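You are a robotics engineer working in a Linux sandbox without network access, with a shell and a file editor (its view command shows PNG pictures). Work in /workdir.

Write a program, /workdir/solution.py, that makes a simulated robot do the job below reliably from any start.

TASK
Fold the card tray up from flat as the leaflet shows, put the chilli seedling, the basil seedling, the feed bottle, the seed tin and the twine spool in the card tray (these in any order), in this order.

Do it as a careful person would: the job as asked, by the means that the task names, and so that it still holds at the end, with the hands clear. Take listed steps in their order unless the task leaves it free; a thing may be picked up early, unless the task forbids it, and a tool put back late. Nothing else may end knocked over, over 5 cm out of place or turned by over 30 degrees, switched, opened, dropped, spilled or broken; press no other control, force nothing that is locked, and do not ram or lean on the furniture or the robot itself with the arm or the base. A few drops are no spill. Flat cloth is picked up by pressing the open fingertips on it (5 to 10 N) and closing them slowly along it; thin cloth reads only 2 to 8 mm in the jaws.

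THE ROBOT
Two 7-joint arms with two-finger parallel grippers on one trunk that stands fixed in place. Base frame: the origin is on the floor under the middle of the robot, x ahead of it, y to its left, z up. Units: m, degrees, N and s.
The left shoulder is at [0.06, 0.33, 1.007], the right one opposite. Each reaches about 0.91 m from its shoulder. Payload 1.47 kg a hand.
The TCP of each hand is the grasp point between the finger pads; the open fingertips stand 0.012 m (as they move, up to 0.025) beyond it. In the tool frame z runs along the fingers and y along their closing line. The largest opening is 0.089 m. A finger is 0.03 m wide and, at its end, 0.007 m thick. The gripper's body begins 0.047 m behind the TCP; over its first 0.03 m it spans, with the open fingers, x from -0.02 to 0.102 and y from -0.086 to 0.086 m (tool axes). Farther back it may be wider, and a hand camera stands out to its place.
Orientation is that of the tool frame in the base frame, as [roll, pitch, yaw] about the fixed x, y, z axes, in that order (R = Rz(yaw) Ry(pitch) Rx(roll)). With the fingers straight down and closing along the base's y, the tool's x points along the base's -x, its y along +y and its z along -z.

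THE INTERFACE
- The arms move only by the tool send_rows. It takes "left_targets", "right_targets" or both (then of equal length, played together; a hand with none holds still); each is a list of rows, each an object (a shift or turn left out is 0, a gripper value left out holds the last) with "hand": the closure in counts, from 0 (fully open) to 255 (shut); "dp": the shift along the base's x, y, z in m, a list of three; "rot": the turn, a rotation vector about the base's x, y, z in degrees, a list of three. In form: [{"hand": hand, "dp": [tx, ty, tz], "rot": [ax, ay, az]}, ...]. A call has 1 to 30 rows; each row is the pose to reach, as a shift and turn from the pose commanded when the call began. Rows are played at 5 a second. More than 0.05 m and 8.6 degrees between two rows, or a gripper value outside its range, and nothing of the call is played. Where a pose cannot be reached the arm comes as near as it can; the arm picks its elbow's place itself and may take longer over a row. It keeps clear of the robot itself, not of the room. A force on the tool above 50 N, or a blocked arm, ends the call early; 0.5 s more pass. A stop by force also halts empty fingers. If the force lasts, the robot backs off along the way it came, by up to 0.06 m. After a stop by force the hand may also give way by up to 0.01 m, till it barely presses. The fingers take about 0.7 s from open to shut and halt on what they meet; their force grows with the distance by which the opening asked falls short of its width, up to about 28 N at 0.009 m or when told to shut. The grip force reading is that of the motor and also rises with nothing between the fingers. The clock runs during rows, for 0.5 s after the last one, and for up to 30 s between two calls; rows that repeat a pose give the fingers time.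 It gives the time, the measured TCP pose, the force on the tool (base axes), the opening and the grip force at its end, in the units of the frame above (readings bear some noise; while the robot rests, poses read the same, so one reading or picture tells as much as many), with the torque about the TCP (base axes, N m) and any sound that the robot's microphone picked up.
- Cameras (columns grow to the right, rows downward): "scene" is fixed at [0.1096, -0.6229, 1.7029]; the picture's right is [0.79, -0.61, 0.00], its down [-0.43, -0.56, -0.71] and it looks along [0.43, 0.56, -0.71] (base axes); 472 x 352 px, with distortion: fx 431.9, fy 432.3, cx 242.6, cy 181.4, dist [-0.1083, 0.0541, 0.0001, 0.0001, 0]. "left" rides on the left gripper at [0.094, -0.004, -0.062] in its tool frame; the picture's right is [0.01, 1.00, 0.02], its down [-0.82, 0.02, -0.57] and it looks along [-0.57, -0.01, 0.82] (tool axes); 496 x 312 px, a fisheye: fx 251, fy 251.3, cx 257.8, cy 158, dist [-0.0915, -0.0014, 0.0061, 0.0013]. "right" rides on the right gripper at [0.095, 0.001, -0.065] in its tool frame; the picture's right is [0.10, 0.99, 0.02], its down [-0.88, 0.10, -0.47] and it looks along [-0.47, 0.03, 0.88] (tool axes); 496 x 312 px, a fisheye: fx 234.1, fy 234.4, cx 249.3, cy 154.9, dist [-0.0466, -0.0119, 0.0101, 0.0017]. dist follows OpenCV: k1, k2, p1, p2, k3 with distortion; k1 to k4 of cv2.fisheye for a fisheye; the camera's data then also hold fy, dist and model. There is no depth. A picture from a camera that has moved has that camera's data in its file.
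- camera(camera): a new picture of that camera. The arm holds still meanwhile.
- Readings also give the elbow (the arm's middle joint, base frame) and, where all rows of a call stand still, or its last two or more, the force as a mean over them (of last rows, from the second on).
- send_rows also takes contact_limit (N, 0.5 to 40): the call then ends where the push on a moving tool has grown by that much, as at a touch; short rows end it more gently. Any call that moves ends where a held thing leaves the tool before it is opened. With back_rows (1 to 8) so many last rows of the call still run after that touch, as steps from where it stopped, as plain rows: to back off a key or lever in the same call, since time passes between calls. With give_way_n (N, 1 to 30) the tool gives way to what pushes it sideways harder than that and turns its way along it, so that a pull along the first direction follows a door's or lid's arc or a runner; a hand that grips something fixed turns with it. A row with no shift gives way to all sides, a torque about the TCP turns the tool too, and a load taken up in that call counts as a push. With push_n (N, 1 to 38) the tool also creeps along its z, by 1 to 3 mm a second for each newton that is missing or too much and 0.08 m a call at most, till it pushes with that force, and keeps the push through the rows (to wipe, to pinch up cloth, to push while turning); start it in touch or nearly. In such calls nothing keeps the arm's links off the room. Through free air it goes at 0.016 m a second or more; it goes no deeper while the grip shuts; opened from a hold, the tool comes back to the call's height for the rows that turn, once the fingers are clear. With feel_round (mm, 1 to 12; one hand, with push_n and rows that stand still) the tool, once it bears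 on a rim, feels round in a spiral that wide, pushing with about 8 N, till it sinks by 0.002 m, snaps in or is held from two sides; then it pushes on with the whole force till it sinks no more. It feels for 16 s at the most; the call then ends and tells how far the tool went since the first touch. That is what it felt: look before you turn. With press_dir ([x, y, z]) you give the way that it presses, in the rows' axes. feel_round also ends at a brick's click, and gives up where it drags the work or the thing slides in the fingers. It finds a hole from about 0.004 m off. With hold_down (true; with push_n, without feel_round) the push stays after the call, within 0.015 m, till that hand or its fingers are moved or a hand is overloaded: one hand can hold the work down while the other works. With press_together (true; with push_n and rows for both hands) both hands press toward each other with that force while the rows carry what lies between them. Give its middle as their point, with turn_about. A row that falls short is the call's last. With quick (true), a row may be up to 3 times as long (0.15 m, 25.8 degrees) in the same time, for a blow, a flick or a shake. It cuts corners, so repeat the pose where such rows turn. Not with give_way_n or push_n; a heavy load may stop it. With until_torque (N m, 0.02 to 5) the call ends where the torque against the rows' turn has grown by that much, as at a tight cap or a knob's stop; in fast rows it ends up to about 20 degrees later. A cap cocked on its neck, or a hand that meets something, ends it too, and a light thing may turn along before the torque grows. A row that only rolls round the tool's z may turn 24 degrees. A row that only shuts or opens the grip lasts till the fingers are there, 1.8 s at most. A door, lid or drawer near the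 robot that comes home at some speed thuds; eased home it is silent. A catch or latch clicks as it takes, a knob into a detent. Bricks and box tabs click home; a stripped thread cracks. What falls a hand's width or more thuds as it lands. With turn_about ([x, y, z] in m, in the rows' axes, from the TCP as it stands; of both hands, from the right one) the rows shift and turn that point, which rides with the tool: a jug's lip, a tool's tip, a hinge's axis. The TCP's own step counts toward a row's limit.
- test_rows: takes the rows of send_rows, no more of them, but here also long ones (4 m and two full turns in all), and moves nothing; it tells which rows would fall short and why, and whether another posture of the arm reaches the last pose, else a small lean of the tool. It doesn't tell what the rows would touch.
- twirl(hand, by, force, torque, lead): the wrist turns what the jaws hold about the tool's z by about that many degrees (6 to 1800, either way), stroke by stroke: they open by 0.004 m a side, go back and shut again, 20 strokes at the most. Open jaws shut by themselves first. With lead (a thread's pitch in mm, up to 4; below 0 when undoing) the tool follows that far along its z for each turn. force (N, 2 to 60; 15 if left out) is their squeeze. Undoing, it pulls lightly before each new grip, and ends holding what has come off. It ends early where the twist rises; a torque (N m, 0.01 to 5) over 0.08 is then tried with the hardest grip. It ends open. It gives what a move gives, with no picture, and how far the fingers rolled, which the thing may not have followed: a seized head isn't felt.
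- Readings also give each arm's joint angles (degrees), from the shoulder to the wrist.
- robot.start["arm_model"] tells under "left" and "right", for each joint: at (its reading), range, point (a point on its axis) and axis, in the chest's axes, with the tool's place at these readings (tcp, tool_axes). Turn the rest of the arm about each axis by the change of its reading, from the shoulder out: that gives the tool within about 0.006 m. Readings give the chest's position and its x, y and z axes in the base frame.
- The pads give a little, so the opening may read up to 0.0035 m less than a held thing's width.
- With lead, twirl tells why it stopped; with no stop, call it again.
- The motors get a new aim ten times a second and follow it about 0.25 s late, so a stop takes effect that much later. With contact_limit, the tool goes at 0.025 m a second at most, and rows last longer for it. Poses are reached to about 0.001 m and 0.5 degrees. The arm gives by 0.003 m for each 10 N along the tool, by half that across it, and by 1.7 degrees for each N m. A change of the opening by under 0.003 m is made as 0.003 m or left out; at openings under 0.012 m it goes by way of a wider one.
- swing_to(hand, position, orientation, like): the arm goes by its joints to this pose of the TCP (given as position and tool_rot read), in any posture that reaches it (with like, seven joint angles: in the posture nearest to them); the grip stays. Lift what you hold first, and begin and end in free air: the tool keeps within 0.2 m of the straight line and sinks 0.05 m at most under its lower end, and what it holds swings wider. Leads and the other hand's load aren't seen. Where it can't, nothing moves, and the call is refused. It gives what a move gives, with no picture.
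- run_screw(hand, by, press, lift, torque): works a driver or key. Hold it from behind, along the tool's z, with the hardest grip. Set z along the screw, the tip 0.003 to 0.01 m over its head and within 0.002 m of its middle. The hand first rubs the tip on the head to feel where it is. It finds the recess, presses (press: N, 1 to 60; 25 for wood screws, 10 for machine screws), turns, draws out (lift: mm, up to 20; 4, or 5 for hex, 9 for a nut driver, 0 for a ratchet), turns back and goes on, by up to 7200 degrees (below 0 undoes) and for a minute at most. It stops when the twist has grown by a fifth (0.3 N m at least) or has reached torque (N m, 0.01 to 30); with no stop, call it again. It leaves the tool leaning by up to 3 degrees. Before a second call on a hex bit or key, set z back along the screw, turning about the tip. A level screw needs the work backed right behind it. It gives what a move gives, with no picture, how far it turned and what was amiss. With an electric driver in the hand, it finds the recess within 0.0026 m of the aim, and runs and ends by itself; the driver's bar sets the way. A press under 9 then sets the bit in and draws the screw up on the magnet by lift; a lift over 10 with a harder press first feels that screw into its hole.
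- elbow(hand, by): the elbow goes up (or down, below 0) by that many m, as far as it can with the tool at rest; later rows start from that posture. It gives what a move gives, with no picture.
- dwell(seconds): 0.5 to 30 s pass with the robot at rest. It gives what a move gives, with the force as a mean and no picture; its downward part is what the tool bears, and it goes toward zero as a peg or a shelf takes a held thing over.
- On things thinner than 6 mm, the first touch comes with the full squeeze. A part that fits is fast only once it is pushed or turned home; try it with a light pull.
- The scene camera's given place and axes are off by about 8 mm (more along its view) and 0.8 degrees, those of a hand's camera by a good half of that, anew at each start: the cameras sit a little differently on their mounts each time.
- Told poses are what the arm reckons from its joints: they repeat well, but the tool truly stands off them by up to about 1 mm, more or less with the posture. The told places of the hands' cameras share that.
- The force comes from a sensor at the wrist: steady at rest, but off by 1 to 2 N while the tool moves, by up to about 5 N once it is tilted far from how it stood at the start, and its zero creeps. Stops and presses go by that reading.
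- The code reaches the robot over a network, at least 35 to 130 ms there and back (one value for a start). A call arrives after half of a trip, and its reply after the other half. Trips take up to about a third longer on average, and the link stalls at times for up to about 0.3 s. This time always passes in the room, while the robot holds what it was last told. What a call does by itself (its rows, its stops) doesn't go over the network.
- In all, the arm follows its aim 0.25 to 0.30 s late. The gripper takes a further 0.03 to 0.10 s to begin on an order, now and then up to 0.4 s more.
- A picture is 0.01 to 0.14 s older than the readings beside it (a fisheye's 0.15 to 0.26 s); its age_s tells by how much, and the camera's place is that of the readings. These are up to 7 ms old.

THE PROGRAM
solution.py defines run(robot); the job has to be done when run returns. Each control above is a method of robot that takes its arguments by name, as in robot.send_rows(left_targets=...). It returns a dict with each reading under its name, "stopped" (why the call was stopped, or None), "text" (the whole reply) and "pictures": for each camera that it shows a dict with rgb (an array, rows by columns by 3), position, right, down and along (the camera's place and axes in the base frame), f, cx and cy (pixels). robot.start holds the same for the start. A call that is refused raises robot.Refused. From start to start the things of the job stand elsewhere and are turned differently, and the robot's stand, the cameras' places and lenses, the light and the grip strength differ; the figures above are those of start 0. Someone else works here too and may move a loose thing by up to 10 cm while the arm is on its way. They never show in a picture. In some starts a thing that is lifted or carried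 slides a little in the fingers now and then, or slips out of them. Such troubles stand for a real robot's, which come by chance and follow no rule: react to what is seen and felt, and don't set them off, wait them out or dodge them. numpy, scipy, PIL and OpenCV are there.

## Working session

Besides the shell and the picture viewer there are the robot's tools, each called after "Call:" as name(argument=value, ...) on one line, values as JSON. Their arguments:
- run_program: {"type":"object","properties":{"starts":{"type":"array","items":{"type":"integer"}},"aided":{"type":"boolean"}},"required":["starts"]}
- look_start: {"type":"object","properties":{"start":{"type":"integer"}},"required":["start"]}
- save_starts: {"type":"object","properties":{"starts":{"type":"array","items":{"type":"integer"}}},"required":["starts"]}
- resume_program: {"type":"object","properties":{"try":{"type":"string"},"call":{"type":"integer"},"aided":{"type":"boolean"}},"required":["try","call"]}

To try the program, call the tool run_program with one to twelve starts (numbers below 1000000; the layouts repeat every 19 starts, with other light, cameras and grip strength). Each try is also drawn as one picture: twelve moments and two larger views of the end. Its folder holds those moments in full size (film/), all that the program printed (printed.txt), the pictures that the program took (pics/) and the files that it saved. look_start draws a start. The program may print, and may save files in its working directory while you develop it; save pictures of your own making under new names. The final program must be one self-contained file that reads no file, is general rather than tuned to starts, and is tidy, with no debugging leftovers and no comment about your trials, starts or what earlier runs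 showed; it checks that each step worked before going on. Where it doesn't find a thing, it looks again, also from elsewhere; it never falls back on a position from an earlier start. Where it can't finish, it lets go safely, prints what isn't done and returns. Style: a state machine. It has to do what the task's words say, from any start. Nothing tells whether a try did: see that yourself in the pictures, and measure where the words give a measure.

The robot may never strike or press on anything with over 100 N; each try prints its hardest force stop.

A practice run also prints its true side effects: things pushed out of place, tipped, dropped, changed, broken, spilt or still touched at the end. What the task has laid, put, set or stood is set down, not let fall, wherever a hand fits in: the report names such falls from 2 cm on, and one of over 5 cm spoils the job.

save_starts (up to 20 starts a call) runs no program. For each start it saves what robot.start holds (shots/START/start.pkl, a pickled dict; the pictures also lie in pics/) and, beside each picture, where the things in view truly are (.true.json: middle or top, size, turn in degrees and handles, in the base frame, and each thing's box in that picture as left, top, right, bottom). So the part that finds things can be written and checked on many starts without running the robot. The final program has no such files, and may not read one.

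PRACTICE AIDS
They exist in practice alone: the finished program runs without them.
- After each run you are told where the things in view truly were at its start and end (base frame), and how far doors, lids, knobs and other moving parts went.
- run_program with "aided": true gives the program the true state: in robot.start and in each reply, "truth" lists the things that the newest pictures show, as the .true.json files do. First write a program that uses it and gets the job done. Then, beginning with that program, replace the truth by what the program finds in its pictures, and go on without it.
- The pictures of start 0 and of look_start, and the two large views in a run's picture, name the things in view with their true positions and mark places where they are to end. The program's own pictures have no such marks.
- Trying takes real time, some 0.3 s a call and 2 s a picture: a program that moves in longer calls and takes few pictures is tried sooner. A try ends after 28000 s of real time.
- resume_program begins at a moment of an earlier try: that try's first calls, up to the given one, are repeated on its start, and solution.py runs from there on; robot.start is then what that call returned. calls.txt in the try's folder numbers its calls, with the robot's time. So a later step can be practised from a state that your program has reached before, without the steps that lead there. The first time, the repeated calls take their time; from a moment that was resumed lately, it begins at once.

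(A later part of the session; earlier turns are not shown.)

Call:
run_program(starts=[190,194,203,195,193,199], aided=true)

```text
start 190: the program ran to its end; ended at 1670 s after 775 calls; force stops 0; side effects: none; picture: runs/053_start190/film.png
truly, at the start (base frame, m): card tray middle [0.674, 0.213, 0.742], turned -115.0 degrees; chilli seedling middle [0.533, -0.104, 0.788], turned -71.0 degrees; card tray inside top [0.677, 0.211, 0.743], turned -115.0 degrees; basil seedling middle [0.546, -0.194, 0.788], turned -173.0 degrees; feed bottle middle [0.67, -0.108, 0.787], turned 93.0 degrees; seed tin middle [0.594, -0.126, 0.768], turned -28.0 degrees; twine spool middle [0.62, -0.2, 0.774], turned 152.0 degrees; card tray right front ear middle [0.532, 0.122, 0.742], turned to 0.0 degrees (shut 90.0, open 0.0); card tray front wall middle [0.59, 0.251, 0.742], turned to 0.0 degrees (shut 90.0, open 0.0); card tray right outer wall middle [0.614, 0.082, 0.742], turned to 0.0 degrees (shut 90.0, open 0.0); card tray right wall top middle [0.601, 0.054, 0.742], turned to 0.0 degrees (shut 90.0, open 0.0); card tray right inner wall middle [0.588, 0.026, 0.742], turned to 0.0 degrees (shut 90.0, open 0.0); card tray left front ear middle [0.65, 0.379, 0.742], turned to 0.0 degrees (shut 90.0, open 0.0); seed cloth middle [0.708, -0.395, 0.765], its own corners [[0.617, -0.352, 0.754], [0.682, -0.398, 0.741], [0.794, -0.435, 0.741], [0.711, -0.354, 0.779]], 14% lying open
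truly, at the end (base frame, m): card tray middle [0.642, 0.24, 0.742], turned -106.0 degrees; chilli seedling middle [0.533, -0.104, 0.788], turned -71.0 degrees; card tray inside top [0.646, 0.239, 0.743], turned -106.0 degrees; basil seedling middle [0.546, -0.194, 0.788], turned -173.0 degrees; feed bottle middle [0.67, -0.108, 0.787], turned 93.0 degrees; seed tin middle [0.594, -0.126, 0.768], turned -28.0 degrees; twine spool middle [0.62, -0.2, 0.774], turned 152.0 degrees; card tray right inner wall middle [0.606, 0.112, 0.809], turned to 31.5 degrees (shut 90.0, open 0.0); card tray right wall top middle [0.601, 0.093, 0.786], turned to 54.1 degrees (shut 90.0, open 0.0); card tray right front ear middle [0.576, 0.142, 0.77], turned to 89.9 degrees (shut 90.0, open 0.0); card tray right outer wall middle [0.605, 0.11, 0.763], turned to 47.6 degrees (shut 90.0, open 0.0); card tray right back ear middle [0.647, 0.122, 0.77], turned to 90.7 degrees (shut 90.0, open 0.0); card tray front wall middle [0.579, 0.258, 0.77], turned to 87.5 degrees (shut 90.0, open 0.0); card tray back wall middle [0.706, 0.222, 0.77], turned to 87.2 degrees (shut 90.0, open 0.0); card tray left front ear middle [0.637, 0.357, 0.77], turned to 93.9 degrees (shut 90.0, open 0.0); card tray left back ear middle [0.709, 0.337, 0.77], turned to 93.0 degrees (shut 90.0, open 0.0)
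truly, parts that move: card tray right front ear turns from 90 (shut) to 0 (open) degrees: 0 at the start, -72.5 to 172 on the way, 89.9 at the end; card tray front wall turns from 90 (shut) to 0 (open) degrees: 0 at the start, 0 to 159.2 on the way, 87.5 at the end; card tray right outer wall turns from 90 (shut) to 0 (open) degrees: 0 at the start, 0 to 90.3 on the way, 47.6 at the end; card tray right wall top turns from 90 (shut) to 0 (open) degrees: 0 at the start, 0 to 98.4 on the way, 54.1 at the end; card tray right inner wall turns from 90 (shut) to 0 (open) degrees: 0 at the start, -2.1 to 63.7 on the way, 31.5 at the end; card tray left front ear turns from 90 (shut) to 0 (open) degrees: 0 at the start, -72.5 to 172 on the way, 93.9 at the end; card tray left outer wall turns from 90 (shut) to 0 (open) degrees: 0 at the start, 0 to 0.2 on the way, 0 at the end; card tray left wall top turns from 90 (shut) to 0 (open) degrees: 0 at the start, 0 to 0 on the way, -0 at the end

start 194: the program ran to its end; ended at 1252 s after 613 calls; force stops 0; side effects: none; picture: runs/053_start194/film.png
truly, at the start (base frame, m): card tray middle [0.411, 0.266, 0.74], turned -101.0 degrees; chilli seedling middle [0.387, -0.046, 0.787], turned 64.0 degrees; card tray inside top [0.414, 0.265, 0.741], turned -101.0 degrees; basil seedling middle [0.396, -0.137, 0.787], turned -162.0 degrees; feed bottle middle [0.545, -0.084, 0.784], turned -9.0 degrees; seed tin middle [0.463, -0.075, 0.768], turned 158.0 degrees; twine spool middle [0.493, -0.156, 0.769], turned -109.0 degrees; parts board middle [0.449, -0.099, 0.742], turned -103.0 degrees; card tray right inner wall middle [0.375, 0.077, 0.74], turned to -0.0 degrees (shut 90.0, open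 0.0); card tray right back ear middle [0.469, 0.119, 0.74], turned to -0.0 degrees (shut 90.0, open 0.0); card tray right wall top middle [0.38, 0.105, 0.74], turned to -0.0 degrees (shut 90.0, open 0.0); card tray right outer wall middle [0.385, 0.133, 0.74], turned to 0.0 degrees (shut 90.0, open 0.0); card tray front wall middle [0.326, 0.282, 0.74], turned to -0.0 degrees (shut 90.0, open 0.0); card tray back wall middle [0.496, 0.249, 0.74], turned to -0.0 degrees (shut 90.0, open 0.0); card tray right front ear middle [0.303, 0.151, 0.74], turned to 0.0 degrees (shut 90.0, open 0.0); seed cloth middle [0.659, -0.299, 0.762], its own corners [[0.559, -0.289, 0.752], [0.635, -0.31, 0.739], [0.753, -0.308, 0.739], [0.648, -0.26, 0.776]], 14% lying open
truly, at the end (base frame, m): card tray middle [0.384, 0.148, 0.74], turned -89.0 degrees; chilli seedling middle [0.356, 0.197, 0.782], turned 65.0 degrees; card tray inside top [0.388, 0.148, 0.741], turned -89.0 degrees; basil seedling middle [0.409, 0.198, 0.782], turned -112.0 degrees; feed bottle middle [0.385, 0.15, 0.779], turned 82.0 degrees; seed tin middle [0.411, 0.1, 0.763], turned 148.0 degrees; twine spool middle [0.358, 0.099, 0.763], turned -99.0 degrees; parts board middle [0.449, -0.099, 0.742], turned -103.0 degrees; card tray left wall top middle [0.383, 0.254, 0.791], turned to 90.4 degrees (shut 90.0, open 0.0); card tray left outer wall middle [0.383, 0.258, 0.765], turned to 89.4 degrees (shut 90.0, open 0.0); card tray left inner wall middle [0.383, 0.251, 0.766], turned to 88.8 degrees (shut 90.0, open 0.0); card tray right wall top middle [0.386, 0.042, 0.791], turned to 86.9 degrees (shut 90.0, open 0.0); seed cloth middle [0.659, -0.299, 0.762], its own corners [[0.559, -0.289, 0.752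], [0.635, -0.31, 0.739], [0.753, -0.308, 0.739], [0.648, -0.26, 0.776]], 14% lying open; card tray right outer wall middle [0.386, 0.039, 0.765], turned to 89.4 degrees (shut 90.0, open 0.0); card tray right inner wall middle [0.386, 0.046, 0.766], turned to 92.3 degrees (shut 90.0, open 0.0); card tray back wall middle [0.445, 0.149, 0.765], turned to 89.4 degrees (shut 90.0, open 0.0)
truly, parts that move: card tray right inner wall turns from 90 (shut) to 0 (open) degrees: -0 at the start, -3.9 to 109.5 on the way, 92.3 at the end; card tray right back ear turns from 90 (shut) to 0 (open) degrees: -0 at the start, -73.3 to 170.8 on the way, 89.5 at the end; card tray right wall top turns from 90 (shut) to 0 (open) degrees: -0 at the start, -0 to 99.2 on the way, 86.9 at the end; card tray right outer wall turns from 90 (shut) to 0 (open) degrees: 0 at the start, 0 to 90.6 on the way, 89.4 at the end; card tray front wall turns from 90 (shut) to 0 (open) degrees: -0 at the start, -0 to 160.1 on the way, 89.4 at the end; card tray back wall turns from 90 (shut) to 0 (open) degrees: -0 at the start, -0 to 159.3 on the way, 89.4 at the end; card tray right front ear turns from 90 (shut) to 0 (open) degrees: 0 at the start, -76.1 to 171.6 on the way, 89.5 at the end; card tray left outer wall turns from 90 (shut) to 0 (open) degrees: 0 at the start, 0 to 89.9 on the way, 89.4 at the end

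start 203: the program ran to its end; ended at 1155 s after 577 calls; force stops 0; side effects: none; picture: runs/053_start203/film.png
truly, at the start (base frame, m): card tray middle [0.363, 0.24, 0.74], turned -112.0 degrees; chilli seedling middle [0.363, -0.068, 0.783], turned 40.0 degrees; card tray inside top [0.367, 0.238, 0.742], turned -112.0 degrees; basil seedling middle [0.4, -0.149, 0.783], turned 53.0 degrees; feed bottle middle [0.537, -0.066, 0.785], turned -114.0 degrees; seed tin middle [0.442, -0.082, 0.767], turned 41.0 degrees; twine spool middle [0.495, -0.152, 0.77], turned -29.0 degrees; parts board middle [0.448, -0.109, 0.743], turned -88.0 degrees; card tray back wall middle [0.454, 0.203, 0.74], turned to 0.0 degrees (shut 90.0, open 0.0); card tray front wall middle [0.273, 0.278, 0.74], turned to 0.0 degrees (shut 90.0, open 0.0); card tray left outer wall middle [0.418, 0.372, 0.74], turned to 0.0 degrees (shut 90.0, open 0.0); card tray right back ear middle [0.398, 0.072, 0.74], turned to 0.0 degrees (shut 90.0, open 0.0); card tray left wall top middle [0.43, 0.401, 0.74], turned to 0.0 degrees (shut 90.0, open 0.0); card tray left back ear middle [0.507, 0.335, 0.74], turned to 0.0 degrees (shut 90.0, open 0.0); card tray right inner wall middle [0.285, 0.051, 0.74], turned to 0.0 degrees (shut 90.0, open 0.0); card tray left front ear middle [0.328, 0.409, 0.74], turned to 0.0 degrees (shut 90.0, open 0.0)
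truly, at the end (base frame, m): card tray middle [0.38, 0.13, 0.74], turned -89.0 degrees; chilli seedling middle [0.343, 0.185, 0.778], turned 40.0 degrees; card tray inside top [0.384, 0.13, 0.742], turned -89.0 degrees; basil seedling middle [0.415, 0.184, 0.778], turned 94.0 degrees; feed bottle middle [0.38, 0.134, 0.78], turned -24.0 degrees; seed tin middle [0.417, 0.076, 0.762], turned 22.0 degrees; twine spool middle [0.344, 0.076, 0.765], turned -29.0 degrees; parts board middle [0.448, -0.109, 0.743], turned -88.0 degrees; card tray right wall top middle [0.382, 0.018, 0.796], turned to 86.3 degrees (shut 90.0, open 0.0); card tray left wall top middle [0.378, 0.241, 0.796], turned to 87.8 degrees (shut 90.0, open 0.0); card tray right outer wall middle [0.382, 0.015, 0.768], turned to 89.5 degrees (shut 90.0, open 0.0); card tray left back ear middle [0.417, 0.242, 0.767], turned to 89.6 degrees (shut 90.0, open 0.0); card tray left outer wall middle [0.378, 0.245, 0.768], turned to 89.5 degrees (shut 90.0, open 0.0); card tray right back ear middle [0.421, 0.019, 0.767], turned to 89.6 degrees (shut 90.0, open 0.0); seed cloth middle [0.645, -0.301, 0.763], its own corners [[0.544, -0.288, 0.753], [0.62, -0.312, 0.74], [0.738, -0.313, 0.74], [0.635, -0.262, 0.777]], 14% lying open; card tray right inner wall middle [0.382, 0.022, 0.769], turned to 92.9 degrees (shut 90.0, open 0.0)
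truly, parts that move: card tray back wall turns from 90 (shut) to 0 (open) degrees: 0 at the start, 0 to 158.8 on the way, 89.4 at the end; card tray front wall turns from 90 (shut) to 0 (open) degrees: 0 at the start, 0 to 160 on the way, 89.4 at the end; card tray left outer wall turns from 90 (shut) to 0 (open) degrees: 0 at the start, 0 to 90.1 on the way, 89.5 at the end; card tray right back ear turns from 90 (shut) to 0 (open) degrees: 0 at the start, -71.4 to 168.6 on the way, 89.6 at the end; card tray left wall top turns from 90 (shut) to 0 (open) degrees: 0 at the start, -0.1 to 98.9 on the way, 87.8 at the end; card tray left back ear turns from 90 (shut) to 0 (open) degrees: 0 at the start, -71.4 to 172 on the way, 89.6 at the end; card tray right inner wall turns from 90 (shut) to 0 (open) degrees: 0 at the start, -6.3 to 109.3 on the way, 92.9 at the end; card tray left front ear turns from 90 (shut) to 0 (open) degrees: 0 at the start, -75.4 to 172 on the way, 89.6 at the end

start 195: the program ran to its end; ended at 1107 s after 532 calls; force stops 0; side effects: order basil broken; picture: runs/053_start195/film.png
truly, at the start (base frame, m): card tray middle [0.66, 0.167, 0.737], turned -101.0 degrees; chilli seedling middle [0.426, -0.117, 0.784], turned 152.0 degrees; card tray inside top [0.664, 0.166, 0.739], turned -101.0 degrees; basil seedling middle [0.448, -0.182, 0.784], turned -86.0 degrees; feed bottle middle [0.591, -0.119, 0.784], turned 26.0 degrees; seed tin middle [0.519, -0.107, 0.764], turned 78.0 degrees; twine spool middle [0.553, -0.185, 0.769], turned -135.0 degrees; parts board middle [0.501, -0.144, 0.74], turned -94.0 degrees; seed cloth middle [0.641, -0.407, 0.76], its own corners [[0.55, -0.364, 0.75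], [0.615, -0.409, 0.737], [0.726, -0.447, 0.737], [0.644, -0.366, 0.774]], 14% lying open; card tray right front ear middle [0.543, 0.045, 0.737], turned to 0.0 degrees (shut 90.0, open 0.0); card tray front wall middle [0.567, 0.184, 0.737], turned to 0.0 degrees (shut 90.0, open 0.0); card tray right outer wall middle [0.634, 0.027, 0.737], turned to 0.0 degrees (shut 90.0, open 0.0); card tray right inner wall middle [0.623, -0.032, 0.737], turned to 0.0 degrees (shut 90.0, open 0.0); card tray right wall top middle [0.629, -0.003, 0.737], turned to 0.0 degrees (shut 90.0, open 0.0); card tray left front ear middle [0.595, 0.323, 0.737], turned to 0.0 degrees (shut 90.0, open 0.0); card tray left outer wall middle [0.686, 0.306, 0.737], turned to 0.0 degrees (shut 90.0, open 0.0)
truly, at the end (base frame, m): card tray middle [0.492, 0.107, 0.737], turned -101.0 degrees; chilli seedling middle [0.47, 0.168, 0.779], turned 140.0 degrees; card tray inside top [0.496, 0.107, 0.739], turned -101.0 degrees; basil seedling middle [0.534, 0.155, 0.779], turned -142.0 degrees; feed bottle middle [0.492, 0.111, 0.779], turned 105.0 degrees; seed tin middle [0.514, 0.047, 0.759], turned 66.0 degrees; twine spool middle [0.448, 0.062, 0.764], turned -147.0 degrees; parts board middle [0.501, -0.144, 0.74], turned -94.0 degrees; card tray right wall top middle [0.47, -0.002, 0.791], turned to 87.1 degrees (shut 90.0, open 0.0); card tray right outer wall middle [0.47, -0.005, 0.764], turned to 89.5 degrees (shut 90.0, open 0.0); card tray right inner wall middle [0.471, 0.002, 0.765], turned to 92.1 degrees (shut 90.0, open 0.0); card tray left wall top middle [0.514, 0.217, 0.791], turned to 89.1 degrees (shut 90.0, open 0.0); card tray left outer wall middle [0.515, 0.22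, 0.764], turned to 89.5 degrees (shut 90.0, open 0.0); card tray left inner wall middle [0.514, 0.213, 0.765], turned to 90.1 degrees (shut 90.0, open 0.0); seed cloth middle [0.641, -0.407, 0.76], its own corners [[0.55, -0.364, 0.75], [0.615, -0.409, 0.737], [0.726, -0.447, 0.737], [0.644, -0.366, 0.774]], 14% lying open; card tray front wall middle [0.426, 0.121, 0.764], turned to 89.4 degrees (shut 90.0, open 0.0)
truly, parts that move: card tray right front ear turns from 90 (shut) to 0 (open) degrees: 0 at the start, -74 to 170.9 on the way, 89.6 at the end; card tray front wall turns from 90 (shut) to 0 (open) degrees: 0 at the start, 0 to 159.6 on the way, 89.4 at the end; card tray right outer wall turns from 90 (shut) to 0 (open) degrees: 0 at the start, 0 to 90.5 on the way, 89.5 at the end; card tray right inner wall turns from 90 (shut) to 0 (open) degrees: 0 at the start, -5.2 to 109.5 on the way, 92.1 at the end; card tray right wall top turns from 90 (shut) to 0 (open) degrees: 0 at the start, 0 to 99 on the way, 87.1 at the end; card tray left front ear turns from 90 (shut) to 0 (open) degrees: 0 at the start, -74 to 172 on the way, 89.6 at the end; card tray left outer wall turns from 90 (shut) to 0 (open) degrees: 0 at the start, 0 to 90.4 on the way, 89.5 at the end; card tray left wall top turns from 90 (shut) to 0 (open) degrees: 0 at the start, 0 to 99.3 on the way, 89.1 at the end

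start 193: the program ran to its end; ended at 1149 s after 554 calls; force stops 0; side effects: none; picture: runs/053_start193/film.png
truly, at the start (base frame, m): card tray middle [0.437, 0.192, 0.748], turned -134.0 degrees; chilli seedling middle [0.375, -0.056, 0.795], turned -22.0 degrees; card tray inside top [0.44, 0.189, 0.749], turned -134.0 degrees; basil seedling middle [0.385, -0.135, 0.795], turned -145.0 degrees; feed bottle middle [0.53, -0.12, 0.793], turned -110.0 degrees; seed tin middle [0.439, -0.091, 0.776], turned -68.0 degrees; twine spool middle [0.454, -0.157, 0.78], turned 176.0 degrees; card tray front wall middle [0.371, 0.256, 0.748], turned to 0.0 degrees (shut 90.0, open 0.0); card tray back wall middle [0.503, 0.128, 0.748], turned to 0.0 degrees (shut 90.0, open 0.0); card tray right outer wall middle [0.34, 0.093, 0.748], turned to 0.0 degrees (shut 90.0, open 0.0); card tray left outer wall middle [0.533, 0.291, 0.748], turned to 0.0 degrees (shut 90.0, open 0.0); card tray right front ear middle [0.276, 0.156, 0.748], turned to 0.0 degrees (shut 90.0, open 0.0); card tray left front ear middle [0.467, 0.354, 0.748], turned to 0.0 degrees (shut 90.0, open 0.0); card tray right wall top middle [0.32, 0.071, 0.748], turned to 0.0 degrees (shut 90.0, open 0.0); card tray left wall top middle [0.554, 0.312, 0.748], turned to 0.0 degrees (shut 90.0, open 0.0); card tray right back ear middle [0.406, 0.03, 0.748], turned to 0.0 degrees (shut 90.0, open 0.0)
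truly, at the end (base frame, m): card tray middle [0.404, 0.139, 0.748], turned -93.0 degrees; chilli seedling middle [0.374, 0.192, 0.79], turned -25.0 degrees; card tray inside top [0.408, 0.139, 0.749], turned -93.0 degrees; basil seedling middle [0.437, 0.19, 0.79], turned -88.0 degrees; feed bottle middle [0.404, 0.143, 0.788], turned -23.0 degrees; seed tin middle [0.37, 0.089, 0.771], turned -41.0 degrees; twine spool middle [0.435, 0.087, 0.775], turned 173.0 degrees; parts board middle [0.431, -0.117, 0.75], turned -108.0 degrees; card tray left wall top middle [0.41, 0.247, 0.801], turned to 86.6 degrees (shut 90.0, open 0.0); card tray left outer wall middle [0.41, 0.25, 0.775], turned to 89.5 degrees (shut 90.0, open 0.0); card tray right wall top middle [0.399, 0.03, 0.801], turned to 87.9 degrees (shut 90.0, open 0.0); card tray left inner wall middle [0.41, 0.243, 0.775], turned to 92.6 degrees (shut 90.0, open 0.0); card tray right outer wall middle [0.399, 0.027, 0.775], turned to 89.5 degrees (shut 90.0, open 0.0); seed cloth middle [0.634, -0.351, 0.771], its own corners [[0.535, -0.33, 0.76], [0.609, -0.359, 0.747], [0.727, -0.37, 0.747], [0.627, -0.311, 0.785]], 14% lying open; card tray right inner wall middle [0.399, 0.034, 0.775], turned to 91.3 degrees (shut 90.0, open 0.0); card tray front wall middle [0.339, 0.142, 0.775], turned to 89.4 degrees (shut 90.0, open 0.0)
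truly, parts that move: card tray front wall turns from 90 (shut) to 0 (open) degrees: 0 at the start, 0 to 159.9 on the way, 89.4 at the end; card tray back wall turns from 90 (shut) to 0 (open) degrees: 0 at the start, 0 to 159.5 on the way, 89.4 at the end; card tray right outer wall turns from 90 (shut) to 0 (open) degrees: 0 at the start, 0 to 90.5 on the way, 89.5 at the end; card tray left outer wall turns from 90 (shut) to 0 (open) degrees: 0 at the start, 0 to 90 on the way, 89.5 at the end; card tray right front ear turns from 90 (shut) to 0 (open) degrees: 0 at the start, -75.6 to 172 on the way, 89.6 at the end; card tray left front ear turns from 90 (shut) to 0 (open) degrees: 0 at the start, -75.6 to 172 on the way, 89.6 at the end; card tray right wall top turns from 90 (shut) to 0 (open) degrees: 0 at the start, 0 to 99.2 on the way, 87.9 at the end; card tray left wall top turns from 90 (shut) to 0 (open) degrees: 0 at the start, -0.1 to 98.5 on the way, 86.6 at the end

start 199: the program ran to its end; ended at 1542 s after 648 calls; force stops 3, the hardest at 50 N; side effects: none; picture: runs/053_start199/film.png
truly, at the start (base frame, m): card tray middle [0.573, 0.201, 0.745], turned -127.0 degrees; chilli seedling middle [0.494, -0.121, 0.789], turned 0.0 degrees; card tray inside top [0.577, 0.198, 0.746], turned -127.0 degrees; basil seedling middle [0.51, -0.191, 0.789], turned -95.0 degrees; feed bottle middle [0.622, -0.136, 0.79], turned 142.0 degrees; seed tin middle [0.551, -0.135, 0.773], turned -85.0 degrees; twine spool middle [0.582, -0.218, 0.775], turned -76.0 degrees; card tray front wall middle [0.492, 0.262, 0.745], turned to 0.0 degrees (shut 90.0, open 0.0); parts board middle [0.553, -0.166, 0.748], turned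 -98.0 degrees; card tray right front ear middle [0.405, 0.145, 0.745], turned to 0.0 degrees (shut 90.0, open 0.0); card tray right inner wall middle [0.448, 0.036, 0.745], turned to 0.0 degrees (shut 90.0, open 0.0); card tray left front ear middle [0.582, 0.378, 0.745], turned to 0.0 degrees (shut 90.0, open 0.0); card tray right outer wall middle [0.485, 0.085, 0.745], turned to 0.0 degrees (shut 90.0, open 0.0); card tray right wall top middle [0.466, 0.06, 0.745], turned to 0.0 degrees (shut 90.0, open 0.0); card tray right back ear middle [0.565, 0.024, 0.745], turned to 0.0 degrees (shut 90.0, open 0.0); card tray left outer wall middle [0.661, 0.316, 0.745], turned to 0.0 degrees (shut 90.0, open 0.0)
truly, at the end (base frame, m): card tray middle [0.557, 0.167, 0.745], turned -104.0 degrees; chilli seedling middle [0.494, -0.121, 0.789], turned 0.0 degrees; card tray inside top [0.562, 0.165, 0.746], turned -104.0 degrees; basil seedling middle [0.51, -0.191, 0.789], turned -95.0 degrees; feed bottle middle [0.622, -0.136, 0.79], turned 142.0 degrees; seed tin middle [0.551, -0.135, 0.773], turned -85.0 degrees; twine spool middle [0.582, -0.218, 0.775], turned -76.0 degrees; parts board middle [0.553, -0.166, 0.748], turned -98.0 degrees; card tray left front ear middle [0.543, 0.285, 0.773], turned to 93.2 degrees (shut 90.0, open 0.0); card tray right wall top middle [0.522, 0.02, 0.792], turned to 57.3 degrees (shut 90.0, open 0.0); card tray left inner wall middle [0.606, 0.368, 0.745], turned to 0.0 degrees (shut 90.0, open 0.0); card tray left wall top middle [0.599, 0.338, 0.745], turned to -0.0 degrees (shut 90.0, open 0.0); card tray right inner wall middle [0.528, 0.044, 0.809], turned to 40.4 degrees (shut 90.0, open 0.0); card tray left outer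 wall middle [0.592, 0.307, 0.745], turned to 0.0 degrees (shut 90.0, open 0.0); card tray right outer wall middle [0.526, 0.036, 0.767], turned to 51.1 degrees (shut 90.0, open 0.0); card tray right front ear middle [0.49, 0.066, 0.773], turned to 88.9 degrees (shut 90.0, open 0.0)
truly, parts that move: card tray front wall turns from 90 (shut) to 0 (open) degrees: 0 at the start, 0 to 159.9 on the way, 87.9 at the end; card tray right front ear turns from 90 (shut) to 0 (open) degrees: 0 at the start, -74.7 to 168.6 on the way, 88.9 at the end; card tray right inner wall turns from 90 (shut) to 0 (open) degrees: 0 at the start, -2.1 to 67.3 on the way, 40.4 at the end; card tray left front ear turns from 90 (shut) to 0 (open) degrees: 0 at the start, -74.7 to 172 on the way, 93.2 at the end; card tray right outer wall turns from 90 (shut) to 0 (open) degrees: 0 at the start, 0 to 90.5 on the way, 51.1 at the end; card tray right wall top turns from 90 (shut) to 0 (open) degrees: 0 at the start, 0 to 99.8 on the way, 57.3 at the end; card tray right back ear turns from 90 (shut) to 0 (open) degrees: 0 at the start, -69.5 to 170.6 on the way, 88.5 at the end; card tray left outer wall turns from 90 (shut) to 0 (open) degrees: 0 at the start, 0 to 0.9 on the way, 0 at the end
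```

```bash
cd /workdir; dev/lg 053_start190 130 | head -75
```

```text
[0] 9s find_blank() e-0.7,-2.1,0.1 s1.00
[5] 59s measure() e-0.7,0.1,0.1 LWh [0.2326 0.1294 0.0552] [0.232, 0.129] mat [0.4631 0.1768 0.7395] -14 s1.00
[33] 73s find_things(None,) tin0.86 tle0.77 ool0.65 ing0.50 ing0.46
[42] 102s slide((0.14,0.28),) e-1.2,-0.4,0.1 at [0.6248 0.1916] -25 s1.00
[52] 139s swivel() e-0.5,-0.2,0.4 at [0.6105 0.1968] -17 s1.00
[67] 161s hold(-1,-1) e-1.1,-0.6,0.3 s1.00
[77] 194s lift_wall(-1,) e-0.2,-0.6,0.1 fw=33 s1.00
[95] 214s crease_wall(-1,) e-0.5,-0.6,-0.4 fw=93 rfe=-35 lfe=-40 s0.91
[103] 236s hold(-1,1) e-0.3,-0.1,-0.4 s1.00
[113] 270s lift_wall(1,) e-1.1,0.1,-0.2 bw=36 s1.00
[131] 292s crease_wall(1,) e-1.3,0.7,-0.3 bw=81 rbe=-35 lbe=-40 s0.95
[139] 310s hold(-1,0) e-0.5,-0.2,-0.2 s0.99
[147] 325s fold_ear(-1,1) e-1.5,1.2,-0.3 fw=84 lfe=95 s1.00
[154] 340s fold_ear(1,1) e-1.4,1.5,-0.3 lbe=95 s0.99
[161] 364s hold(1,0) e-2.3,0.3,0.2 rfe=-40 rbe=-40 s0.98
[171] 380s fold_ear(-1,-1) e-2.6,-0.4,0.3 fw=78 rfe=95 s0.99
[178] 395s fold_ear(1,-1) e-0.2,-0.8,-0.3 rbe=95 s1.00
[185] 408s square_wall(-1,-1) e-0.6,-1.3,-0.2 fw=87 s0.98
[191] 424s square_wall(1,-1) e-0.9,-0.4,-0.1 s0.98
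[197] 450s slide((0.14,0.355),) e-0.1,-0.9,0.4 at [0.6349 0.2641] -17 bw=87 s0.96
[209] 471s hold(1,0) e-1.5,-1.3,0.2 s0.99
[217] 505s lift_flap(-1,) e-0.7,-0.8,0.1 rwt=16 s0.98
[235] 521s raise_end(-1,) e-0.4,-0.8,0.2 row=40(83) s0.96
[242] 539s roll_end(-1,) e-1.1,-0.8,-0.7 fw=15(87) row=51(62) rwt=71(55) riw=50(32) s0.80
[251] 548s slide((0.14,0.28),) e-1.1,-0.8,-0.7 at [0.6349 0.2642] -17 row=51 s0.80
While sliding the tray into reach: the left hand did not come down on flat card
[257] 569s find_tray() e-0.3,-0.4,-0.6 fw=87 rwt=46(55) riw=40(32) s0.98
[266] 593s slide((0.14,0.28),) e-0.2,-1.0,0.3 at [0.6168 0.196 ] -17 row=55(49) lbe=90 s0.99
[277] 613s hold(1,0) e-1.4,-1.0,0.1 row=49 rwt=56 riw=28 s0.96
[285] 627s square_wall(-1,-1) e-0.9,-1.0,0.1 rwt=48(54) riw=37(32) s0.98
[291] 644s square_wall(1,-1) e-1.1,-1.0,0.1 s0.99
[297] 670s slide((0.14,0.355),) e-0.7,-0.7,-0.4 at [0.6363 0.2663] -16 row=55(49) rwt=44(54) lbe=95 s0.99
[309] 692s hold(1,0) e-0.7,-0.7,-0.7 row=49 rwt=56 riw=29 s0.99
[318] 729s roll_end(-1,) e-0.7,-0.7,-0.7 fw=21(91) bw=96(87) riw=37 s0.78
[331] 760s slide((0.14,0.28),) e-35.7,-107.2,-0.7 at [0.6143 0.1938] -17 s0.14
While sliding the tray into reach: the tray does not look as it should
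[350] 786s find_tray() e-1.7,-0.6,-0.1 fw=93 bw=87 riw=30 lbe=90 s0.94
[363] 810s slide((0.14,0.28),) e-0.5,-0.3,-0.5 at [0.6195 0.1947] -17 row=43(48) lbe=95 s0.75
[374] 831s hold(1,0) e0.3,-0.3,-0.0 row=49 s0.96
[383] 847s square_wall(-1,-1) e-0.2,-0.3,0.2 fw=87 rwt=49(54) riw=36 s0.97
[389] 863s square_wall(1,-1) e-0.1,-0.3,0.3 s0.99
[395] 889s slide((0.14,0.355),) e-0.2,-0.2,-0.2 at [0.6348 0.2648] -16 rwt=41(54) riw=46(32) s0.93
[406] 911s hold(1,0) e-0.2,-0.2,-0.6 rwt=56 riw=29 s0.96
[415] 945s roll_end(-1,) e-0.6,-0.2,-0.5 fw=12(87) rwt=68(55) s0.75
[428] 979s slide((0.14,0.28),) e-44.9,-137.1,-0.5 at [0.6141 0.1939] -16 s0.34
While sliding the tray into reach: the tray does not look as it should
[448] 1000s find_tray() e-44.9,-137.1,-0.5 s0.50
While finding the tray again: the tray does not look as it should
[461] 1026s find_tray() e-0.1,-0.2,-0.2 fw=87 rwt=54 lbe=90 s0.95
[474] 1051s slide((0.14,0.28),) e-0.1,-0.5,-0.3 at [0.6189 0.1945] -16 row=53(48) rwt=48(54) s0.99
[485] 1071s hold(1,0) e-0.7,-0.5,-0.6 row=49 rwt=56 s0.99
[493] 1086s square_wall(-1,-1) e-0.4,-0.5,-0.5 rwt=46(54) riw=39(32) s0.97
[499] 1102s square_wall(1,-1) e-0.0,-0.5,-0.6 s0.98
[505] 1128s slide((0.14,0.355),) e-0.3,-0.6,0.1 at [0.6347 0.2654] -16 riw=45(32) lbe=95 s0.96
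[517] 1148s hold(1,0) e0.1,-0.6,-0.6 rwt=57 riw=29 s0.97
[525] 1187s roll_end(-1,) e-0.6,-0.6,-0.3 fw=12(88) rwt=50(55) riw=43(32) s0.89
[538] 1220s slide((0.14,0.28),) e-41.1,-125.0,-0.3 at [0.6139 0.194 ] -16 s0.20
While sliding the tray into reach: the tray does not look as it should
[558] 1240s find_tray() e-41.1,-125.0,-0.3 s0.26
While finding the tray again: the tray does not look as it should
[571] 1260s find_tray() e-41.1,-125.0,-0.3 s0.21
While finding the tray again: the tray does not look as it should
[584] 1280s find_tray() e-41.1,-125.0,-0.3 s0.38
While finding the tray again: the tray does not look as it should
[597] 1302s find_tray() e-41.1,-125.0,-0.3 s0.22
While finding the tray again: the tray does not look as it should
[609] 1320s find_tray() e-41.1,-125.0,-0.3 s0.37
While finding the tray again: the tray does not look as it should
[621] 1347s find_tray() e3.2,-0.8,0.2 fw=84 bw=93(88) rwt=45(54) riw=26(32) lbe=85(93) s0.93
[633] 1372s slide((0.14,0.28),) e0.3,-0.5,-0.1 at [0.6163 0.1985] -16 bw=87 row=53(48) rwt=39(54) riw=39(32) lbe=90 s0.97
[644] 1394s hold(1,0) e-0.8,-0.5,-0.3 row=49 rwt=56 riw=29 s0.95
[653] 1408s square_wall(-1,-1) e0.0,-0.5,-0.4 rwt=49 riw=36 s0.98
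[659] 1425s square_wall(1,-1) e-0.1,-0.5,-0.3 s0.98
[665] 1451s slide((0.14,0.355),) e-0.3,-0.1,0.1 at [0.6347 0.2649] -16 row=43(48) riw=44(32) s0.96
[677] 1471s hold(1,0) e1.1,-1.1,-0.6 row=48 rwt=57 riw=30 s0.93
```

```bash
cd /workdir; dev/lg 053_start199 130 | sed -n '20,60p'; echo; dev/lg 053_start195 130 | tail -22; cat dev/fl
```

```text
[198] 436s square_wall(1,-1) e0.3,-1.8,0.0 s0.84
[204] 462s slide((0.14,0.355),) e-1.6,-0.9,0.2 at [0.5694 0.2311] -16 lbe=95 s0.96
[216] 483s hold(1,0) e-2.7,-1.2,1.1 s0.94
[224] 517s lift_flap(-1,) e1.1,-1.9,0.3 rwt=11 s0.97
[242] 532s raise_end(-1,) e0.6,-0.9,0.4 row=42(86) s0.93
  [253] right ['stopped in row 17 (right hand): the held thing left the tool
  [256] right ['stopped in row 5 (left hand): the force on the tool passed its limit at 50 N (the readings are from after the stop
[249] 551s roll_end(-1,) e1.6,0.1,0.4 rwt=13(95) riw=2(48) s0.93
While rolling an inner wall in: the right arm's move was stopped by a hard push
[258] 584s find_tray() e0.5,-0.6,0.3 row=47 rwt=62 riw=28(33) s0.98
[272] 604s slide((0.14,0.28),) e-2.2,-0.2,-0.2 at [0.5628 0.1558] -27 rwt=52 riw=42(33) s0.97
[282] 650s swivel() e0.7,-0.4,0.2 at [0.5417 0.1636] -14 bw=87 row=49(41) rwt=56 s0.92
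[299] 669s hold(1,0) e-0.6,-0.4,0.4 row=42 riw=33 s0.87
[307] 687s square_wall(-1,-1) e1.1,-1.3,-0.1 rwt=51(57) riw=40(34) s0.95
[316] 703s square_wall(1,-1) e1.1,-1.3,-0.1 riw=35 s0.90
[322] 728s slide((0.14,0.355),) e1.7,-1.4,0.7 at [0.5707 0.2356] -13 row=50(42) rwt=45(57) s0.89
[333] 749s hold(1,0) e-0.1,-1.4,0.4 row=42 rwt=55 s0.76
  [349] right ['stopped in row 21 (left hand): the force on the tool passed its limit at 50 N (the readings are from after the sto
[342] 774s roll_end(-1,) e-1.1,-2.4,0.4 row=42(90) rwt=55(98) riw=33(55) s0.76
While rolling an inner wall in: the right arm's move was stopped by a hard push
[353] 803s find_tray() e1.2,-0.9,0.4 row=52 rwt=56 riw=34 s0.83
[361] 826s slide((0.14,0.28),) e0.1,-0.8,0.3 at [0.5561 0.1632] -14 row=57(50) rwt=46(57) riw=41(34) s0.99
[371] 845s hold(1,0) e0.4,-0.8,0.1 row=50 rwt=57 riw=32 s0.78
[379] 859s square_wall(-1,-1) e1.0,-0.8,0.1 rwt=50(57) riw=40(34) s0.97
[385] 875s square_wall(1,-1) e0.9,-0.8,0.0 s0.90
[391] 901s slide((0.14,0.355),) e0.2,-1.4,0.4 at [0.5692 0.2336] -14 row=54(47) s0.97
[402] 920s hold(1,0) e-0.9,-1.4,0.7 row=48 rwt=58 riw=30 s0.87
  [420] right ['stopped in row 6 (right hand): the held thing left the tool
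[410] 970s roll_end(-1,) e0.7,-1.4,0.3 rwt=48(57) riw=43(34) s0.97
[424] 996s slide((0.14,0.28),) e0.3,-1.0,0.3 at [0.5563 0.163 ] -14 row=57(50) riw=38 s0.86
[436] 1015s hold(1,0) e-1.5,-1.0,0.7 row=51 rwt=57 riw=32 s0.99
[444] 1030s square_wall(-1,-1) e0.1,-1.0,0.2 rwt=49(57) riw=40(34) s0.90
[450] 1045s square_wall(1,-1) e0.7,-1.0,0.2 s0.91
[456] 1071s slide((0.14,0.355),) e-2.4,-0.2,-0.0 at [0.5666 0.2338] -14 row=43 rwt=70(57) s0.86
[467] 1090s hold(1,0) e-3.6,-0.2,0.9 row=48 rwt=63(57) riw=35 s0.80
  [485] right ['stopped in row 6 (right hand): the held thing left the tool
[475] 1141s roll_end(-1,) e0.6,-0.2,0.4 rwt=48(57) riw=43(34) s0.89
[489] 1167s slide((0.14,0.28),) e0.9,-0.5,0.5 at [0.5559 0.1625] -13 row=58(50) rwt=41(57) lbe=90 s0.83
[500] 1186s hold(1,0) e-2.0,-0.5,0.8 row=50 rwt=58 riw=32 s0.99
[508] 1200s square_wall(-1,-1) e-0.1,-0.5,0.3 rwt=50(57) riw=39(33) s0.90
[514] 1216s square_wall(1,-1) e0.4,-0.5,0.3 s0.90

[323] 695s lock_end(1,) e0.2,0.6,0.6 lwt=88 liw=92 s0.94
[331] 723s slide((0.1,0.195),) e0.6,-0.2,-0.4 at [0.4926 0.1068] -11 s1.00
[343] 739s find_things(0,) tin0.93 tle0.80 ool0.57 ing0.51 ing0.51
[353] 764s pick(0,) seed tin w0.0372 17.7N
[365] 779s put(0,) 
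[372] 813s find_things(1,) tin1.00 tle0.80 ool0.57 ing0.55 ing0.52
[390] 836s pick(1,) twine spool w0.0360 17.6N
[401] 852s put(1,) 
[408] 886s find_things(2,) tin1.00 ool1.00 tle0.79 ing0.53 ing0.51
  [435] right ['stopped in row 2 (right hand): the held thing left the tool
[426] 915s pick(2,) seedling w0.0292 4.8N
[440] 932s put(2,) 
[447] 966s find_things(3,) tin1.00 ool1.00 ing1.00 tle0.79 ing0.52
  [473] right ['stopped in row 2 (right hand): the held thing left the tool
  [474] right ['stopped in row 1 (right hand): the held thing left the tool
[465] 993s pick(3,) seedling w0.0328 3.6N
[479] 1009s put(3,) 
[486] 1043s find_things(4,) tin1.00 ool1.00 ing1.00 ing1.00 tle0.78
[504] 1066s pick(4,) feed bottle w0.0348 12.9N
[515] 1082s put(4,) 
[522] 1098s find_things(5,) tin1.00 ool1.00 ing1.00 ing1.00 tle1.00
The tray is folded and all five things stand in it.
#!/bin/bash
# fl run from to : compact full log
awk -v a=$2 -v b=$3 '$1+0>=a && $1+0<=b && $2!="camera" && $2!="dwellx"' /workdir/runs/$1/full.txt | sed -E "s/send_rows //; s/'stops so far: [0-9]+',? ?//; s/; the commanded.*//; s/\[\]//; s/the force on the tool changed by as much as was asked/touch/; ${4:-s/q\[[^]]*\] //}" | cut -c1-200
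```

```bash
cd /workdir; S='s/q\[[^]]*\] //; s/l[bf]e=[-0-9]* //g; s/ \[0\.[0-9]*, 0\.[0-9]*, 0\.7[0-9]*\]//'; dev/fl 053_start190 241 250 "$S"; dev/fl 053_start190 319 329 "$S"; echo; dev/fl 053_start199 248 257 "$S"; dev/fl 053_start199 411 422 "$S"; echo; dev/fl 053_start195 430 440 's/q\[.*//';  dev/fl 053_start195 469 485 's/q\[.*//'
```

```text
241 dwell right t=520.9 p[0.5757 0.1013 0.9193] F[-0.2, 0.4, 0.3] w0.0889 g0.0 | bw=87 fw=87 rbe=91 rfe=94 riw=4 row=83 rwt=16 -107.0 t0 
243 right t=523.8 p[0.5705 0.0475 0.7948] F[-0.1, 0.5, 0.6] w0.0 g18.1 | bw=87 fw=87 rbe=91 rfe=94 riw=4 row=39 rwt=16 -107.0 t0 
244 right t=526.5 p[0.5951 0.1288 0.8133] F[-0.6, -0.5, 0.7] w0.0 g17.5 | bw=87 fw=87 rbe=91 rfe=94 riw=4 row=71 rwt=19 -107.0 t0 
245 right t=531.5 p[0.6061 0.1627 0.7715] F[2.2, 1.7, 2.7] w0.025 g1.0 | bw=87 fw=87 rbe=91 rfe=92 riw=49 row=90 rwt=98 -107.0 t0 
246 right t=532.8 p[0.604  0.1639 0.7701] F[1.2, 2.0, 1.3] w0.0363 g1.2 | bw=87 fw=87 rbe=89 rfe=89 riw=41 row=88 rwt=98 -107.0 t0 
247 right t=533.8 p[0.6028 0.1613 0.7685] F[-4.0, -5.5, 4.0] w0.0187 g26.8 | bw=87 fw=87 rbe=90 rfe=90 riw=64 row=89 rwt=97 -106.0 t0 
248 right t=537.0 p[0.602  0.1621 0.8104] F[-0.4, 0.2, 0.7] w0.03 g0.2 | bw=87 fw=87 rbe=89 rfe=89 riw=36 row=62 rwt=66 -106.0 t0 
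249 right t=538.0 p[0.5998 0.161  0.8334] F[-0.2, 0.2, 0.7] w0.03 g0.0 | bw=87 fw=87 rbe=89 rfe=89 riw=32 row=62 rwt=55 -106.0 t0 
250 dwell right t=539.1 p[0.5997 0.1608 0.8329] F[-0.1, 0.2, 0.4] w0.03 g0.0 | bw=87 fw=87 rbe=89 rfe=89 riw=32 row=62 rwt=55 -106.0 t0 
319 right t=697.3 p[0.5847 0.096  0.7649] F[-0.1, 0.5, 0.2] w0.0 g22.0 | bw=87 fw=87 rbe=89 rfe=89 riw=32 row=49 rwt=54 -106.0 t0 
320 right t=701.2 p[0.5995 0.1497 0.8027] F[0.3, -0.4, 1.0] w0.0 g21.4 | bw=87 fw=87 rbe=89 rfe=89 riw=32 row=68 rwt=64 -106.0 t0 
321 right t=702.8 p[0.5994 0.1501 0.8025] F[-0.8, -0.1, 1.2] w0.0 g22.0 | bw=87 fw=87 rbe=89 rfe=89 riw=32 row=68 rwt=65 -106.0 t0 
322 right t=704.3 p[0.5984 0.1487 0.7965] F[1.3, -0.5, 6.3] w0.0 g20.8 | bw=87 fw=87 rbe=89 rfe=89 riw=38 row=64 rwt=77 -106.0 t0 
323 right t=705.5 p[0.5983 0.1482 0.7962] F[0.9, -0.4, 13.0] w0.0 g21.2 | bw=87 fw=87 rbe=86 rfe=86 riw=34 row=63 rwt=80 -106.0 t0 
324 dwell right t=712.1 p[0.5982 0.148  0.7961] F[0.0, -1.6, 13.7] w0.0 g20.4 | bw=87 fw=87 rbe=86 rfe=86 riw=34 row=63 rwt=80 -106.0 t0 
325 right t=714.8 p[0.6024 0.1524 0.8121] F[0.0, 0.1, 0.6] w0.0062 g0.0 | bw=87 fw=87 rbe=86 rfe=87 riw=34 row=56 rwt=61 -106.0 t0 
326 right t=717.6 p[0.6053 0.1618 0.7968] F[0.0, -2.2, 10.3] w0.0343 g0.8 | bw=87 fw=87 rbe=88 rfe=90 riw=34 row=64 rwt=80 -106.0 t0 
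327 right t=719.1 p[0.6054 0.1627 0.7972] F[0.0, -1.0, 11.0] w0.0 g21.4 | bw=87 fw=91 rbe=91 rfe=119 riw=26 row=82 rwt=83 -106.0 t0 
328 right t=726.4 p[0.6021 0.1606 0.8073] F[-0.3, 0.3, 0.6] w0.03 g0.0 | bw=87 fw=91 rbe=87 rfe=94 riw=37 row=61 rwt=68 -106.0 t0 
329 right t=727.5 p[0.6005 0.1586 0.8321] F[-0.4, 0.2, 0.8] w0.03 g0.2 | bw=87 fw=91 rbe=87 rfe=94 riw=32 row=50 rwt=55 -106.0 t0 

248 dwell right t=531.9 p[0.5464 0.0942 0.9224] F[0.5, 0.1, -0.3] w0.0888 g0.2 | bw=85 fw=88 rbe=93 rfe=92 riw=4 row=86 rwt=14 -106.0 t0 
250 right t=534.8 p[0.5107 0.0123 0.7973] F[0.6, 0.0, -0.2] w0.0 g15.4 | bw=85 fw=88 rbe=93 rfe=92 riw=4 row=39 rwt=14 -106.0 t0 
251 right t=537.5 p[0.5333 0.0937 0.8169] F[0.4, -1.0, -0.4] w0.0 g15.5 | bw=85 fw=88 rbe=93 rfe=92 riw=4 row=72 rwt=15 -106.0 t0 
252 right t=542.5 p[0.5448 0.13   0.7859] F[-5.2, -5.2, 19.9] w0.0287 g10.5 | bw=85 fw=88 rbe=92 rfe=92 riw=40 row=90 rwt=100 -106.0 t0 
253 right t=547.0 p[0.545  0.1315 0.7721] F[2.2, 0.7, 0.9] w0.0376 g15.2 | bw=85 fw=88 rbe=90 rfe=90 riw=62 row=89 rwt=98 -106.0 t0 ['stopped in row 17 (right hand): the held thing left the tool
254 right t=547.9 p[0.545  0.1312 0.7725] F[9.2, 13.1, 10.8] w0.037 g15.3 | bw=85 fw=88 rbe=90 rfe=90 riw=62 row=89 rwt=98 -106.0 t0 
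255 right t=548.7 p[0.5448 0.1314 0.7726] F[7.9, 11.5, 12.2] w0.0373 g14.9 | bw=85 fw=88 rbe=90 rfe=90 riw=62 row=89 rwt=98 -106.0 t0 
256 right t=551.0 p[0.5433 0.13   0.7773] F[0.1, 0.4, 1.6] w0.0307 g0.5 | bw=85 fw=88 rbe=90 rfe=90 riw=48 row=88 rwt=95 -106.0 t0 ['stopped in row 5 (left hand): the force on the tool passed its limi
257 left t=554.6 p[0.4206 0.4807 0.9415] F[0.3, -0.3, 0.0] w0.0 g15.6 | bw=87 fw=88 rbe=89 rfe=89 riw=50 row=88 rwt=90 -106.0 t0 
411 right t=925.0 p[0.526  0.0584 0.7677] F[0.4, 0.2, 0.1] w0.0 g17.2 | bw=88 fw=88 rbe=89 rfe=89 riw=34 row=47 rwt=57 -104.0 t0 
412 right t=928.6 p[0.5395 0.1153 0.8061] F[0.5, -0.6, 1.2] w0.0 g16.9 | bw=88 fw=88 rbe=89 rfe=89 riw=34 row=67 rwt=65 -104.0 t0 
413 right t=930.2 p[0.5408 0.1208 0.801 ] F[-1.4, -3.8, 13.2] w0.0 g15.0 | bw=88 fw=88 rbe=105 rfe=89 riw=36 row=70 rwt=77 -104.0 t0 
414 right t=931.5 p[0.541  0.121  0.8008] F[-0.4, -3.4, 22.1] w0.0 g15.3 | bw=88 fw=88 rbe=106 rfe=90 riw=32 row=70 rwt=81 -104.0 t0 
415 right t=932.7 p[0.5409 0.121  0.8006] F[-1.0, -3.6, 30.4] w0.0 g14.9 | bw=88 fw=88 rbe=107 rfe=90 riw=29 row=70 rwt=83 -104.0 t0 
416 dwell right t=939.3 p[0.541  0.1211 0.8006] F[-0.9, -3.4, 29.9] w0.0 g15.4 | bw=88 fw=88 rbe=106 rfe=90 riw=29 row=70 rwt=83 -104.0 t0 
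417 right t=944.2 p[0.5446 0.1355 0.793 ] F[-2.0, -0.2, 26.3] w0.0281 g6.4 | bw=88 fw=92 rbe=93 rfe=107 riw=35 row=82 rwt=81 -104.0 t0 
418 right t=948.2 p[0.5417 0.1285 0.7747] F[2.3, 7.7, 9.3] w0.0716 g2.8 | bw=88 fw=91 rbe=88 rfe=89 riw=42 row=76 rwt=74 -104.0 t0 
419 right t=953.9 p[0.5418 0.1277 0.7747] F[1.0, 6.3, 9.5] w0.0719 g2.5 | bw=88 fw=91 rbe=88 rfe=89 riw=42 row=76 rwt=73 -104.0 t0 
420 right t=965.7 p[0.5415 0.1221 0.8035] F[0.0, -0.5, 1.1] w0.0317 g0.1 | bw=88 fw=91 rbe=88 rfe=89 riw=37 row=62 rwt=70 -104.0 t0 ['stopped in row 6 (right hand): the held thing left the tool
421 right t=966.9 p[0.5416 0.1228 0.8294] F[0.5, 0.0, 0.1] w0.03 g0.1 | bw=88 fw=91 rbe=88 rfe=89 riw=34 row=51 rwt=57 -104.0 t0 
422 right t=968.4 p[0.5468 0.0956 0.9215] F[0.0, 0.1, -0.3] w0.0884 g0.0 | bw=88 fw=91 rbe=88 rfe=89 riw=34 row=51 rwt=57 -104.0 t0 

430 right t=897.6 p[ 0.4494 -0.1809  0.8384] F[1.5, 0.6, -0.5] w0.0544 g0.0 
431 right t=901.5 p[ 0.4494 -0.181   0.7613] F[1.6, 0.5, -0.4] w0.0544 g0.0 
432 right t=903.0 p[ 0.4496 -0.1806  0.7614] F[1.4, 0.6, -0.4] w0.0404 g0.1 
433 right t=904.1 p[ 0.4496 -0.1805  0.761 ] F[1.4, 0.6, -0.6] w0.0376 g0.4 
434 right t=905.3 p[ 0.4497 -0.1805  0.761 ] F[1.5, 0.5, 0.3] w0.034 g2.6 
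435 right t=907.1 p[ 0.4495 -0.1804  0.7612] F[1.4, 0.6, -0.5] w0.032 g4.7 
436 right t=908.0 p[ 0.4495 -0.1803  0.7615] F[1.4, 0.7, -0.6] w0.0312 g2.2 
437 right t=909.8 p[ 0.4495 -0.1803  0.7615] F[1.4, 0.6, -0.5] w0.0292 g4.7 
438 dwell right t=910.9 p[ 0.4495 -0.1803  0.7615] F[1.5, 0.6, -0.5] w0.0292 g4.5 
439 right t=912.6 p[ 0.45   -0.18    0.7817] F[1.4, 0.6, -0.9] w0.0292 g4.9 
440 right t=914.6 p[ 0.4493 -0.1803  0.8593] F[1.1, 0.8, -1.0] w0.0292 g4.8 
469 right t=976.5 p[ 0.4265 -0.1181  0.8387] F[1.0, 1.1, -0.2] w0.054 g0.0 
470 right t=980.5 p[ 0.4263 -0.1181  0.7619] F[0.9, 0.8, 0.1] w0.054 g0.0 
471 right t=982.0 p[ 0.4267 -0.1181  0.762 ] F[0.9, 0.8, -0.2] w0.0412 g0.1 
472 right t=983.0 p[ 0.4268 -0.1181  0.7616] F[1.0, 1.0, -0.2] w0.038 g0.2 
473 right t=984.8 p[ 0.4266 -0.1182  0.7617] F[1.0, 0.9, -0.2] w0.0356 g3.1 
474 right t=985.9 p[ 0.4262 -0.1175  0.7619] F[0.6, 0.7, 0.4] w0.0352 g4.3 
475 dwell right t=987.0 p[ 0.4262 -0.1175  0.7619] F[0.8, 0.9, 0.3] w0.0344 g1.7 
476 right t=988.2 p[ 0.4262 -0.1174  0.7619] F[0.9, 0.8, 0.3] w0.0328 g3.9 
477 dwell right t=989.3 p[ 0.4262 -0.1174  0.7619] F[1.1, 0.8, 0.3] w0.0328 g3.2 
478 right t=991.0 p[ 0.4258 -0.1176  0.7815] F[0.8, 0.8, -0.4] w0.0328 g3.5 
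479 right t=992.9 p[ 0.4264 -0.1169  0.8584] F[0.9, 1.0, -0.3] w0.0328 g3.6 
480 right t=996.7 p[0.4685 0.1681 0.8581] F[0.9, 0.7, 0.0] w0.0328 g3.0 
481 dwell right t=997.8 p[0.4684 0.168  0.8582] F[0.9, 0.6, -0.2] w0.0328 g4.1 
483 right t=1002.6 p[0.4687 0.1679 0.7781] F[1.0, 1.1, -0.2] w0.0328 g3.3 
484 right t=1006.0 p[0.469  0.1683 0.756 ] F[0.8, 0.9, -0.2] w0.0328 g3.3 
485 right t=1007.2 p[0.4688 0.1681 0.7559] F[1.0, 1.1, 0.0] w0.0464 g0.0 
```

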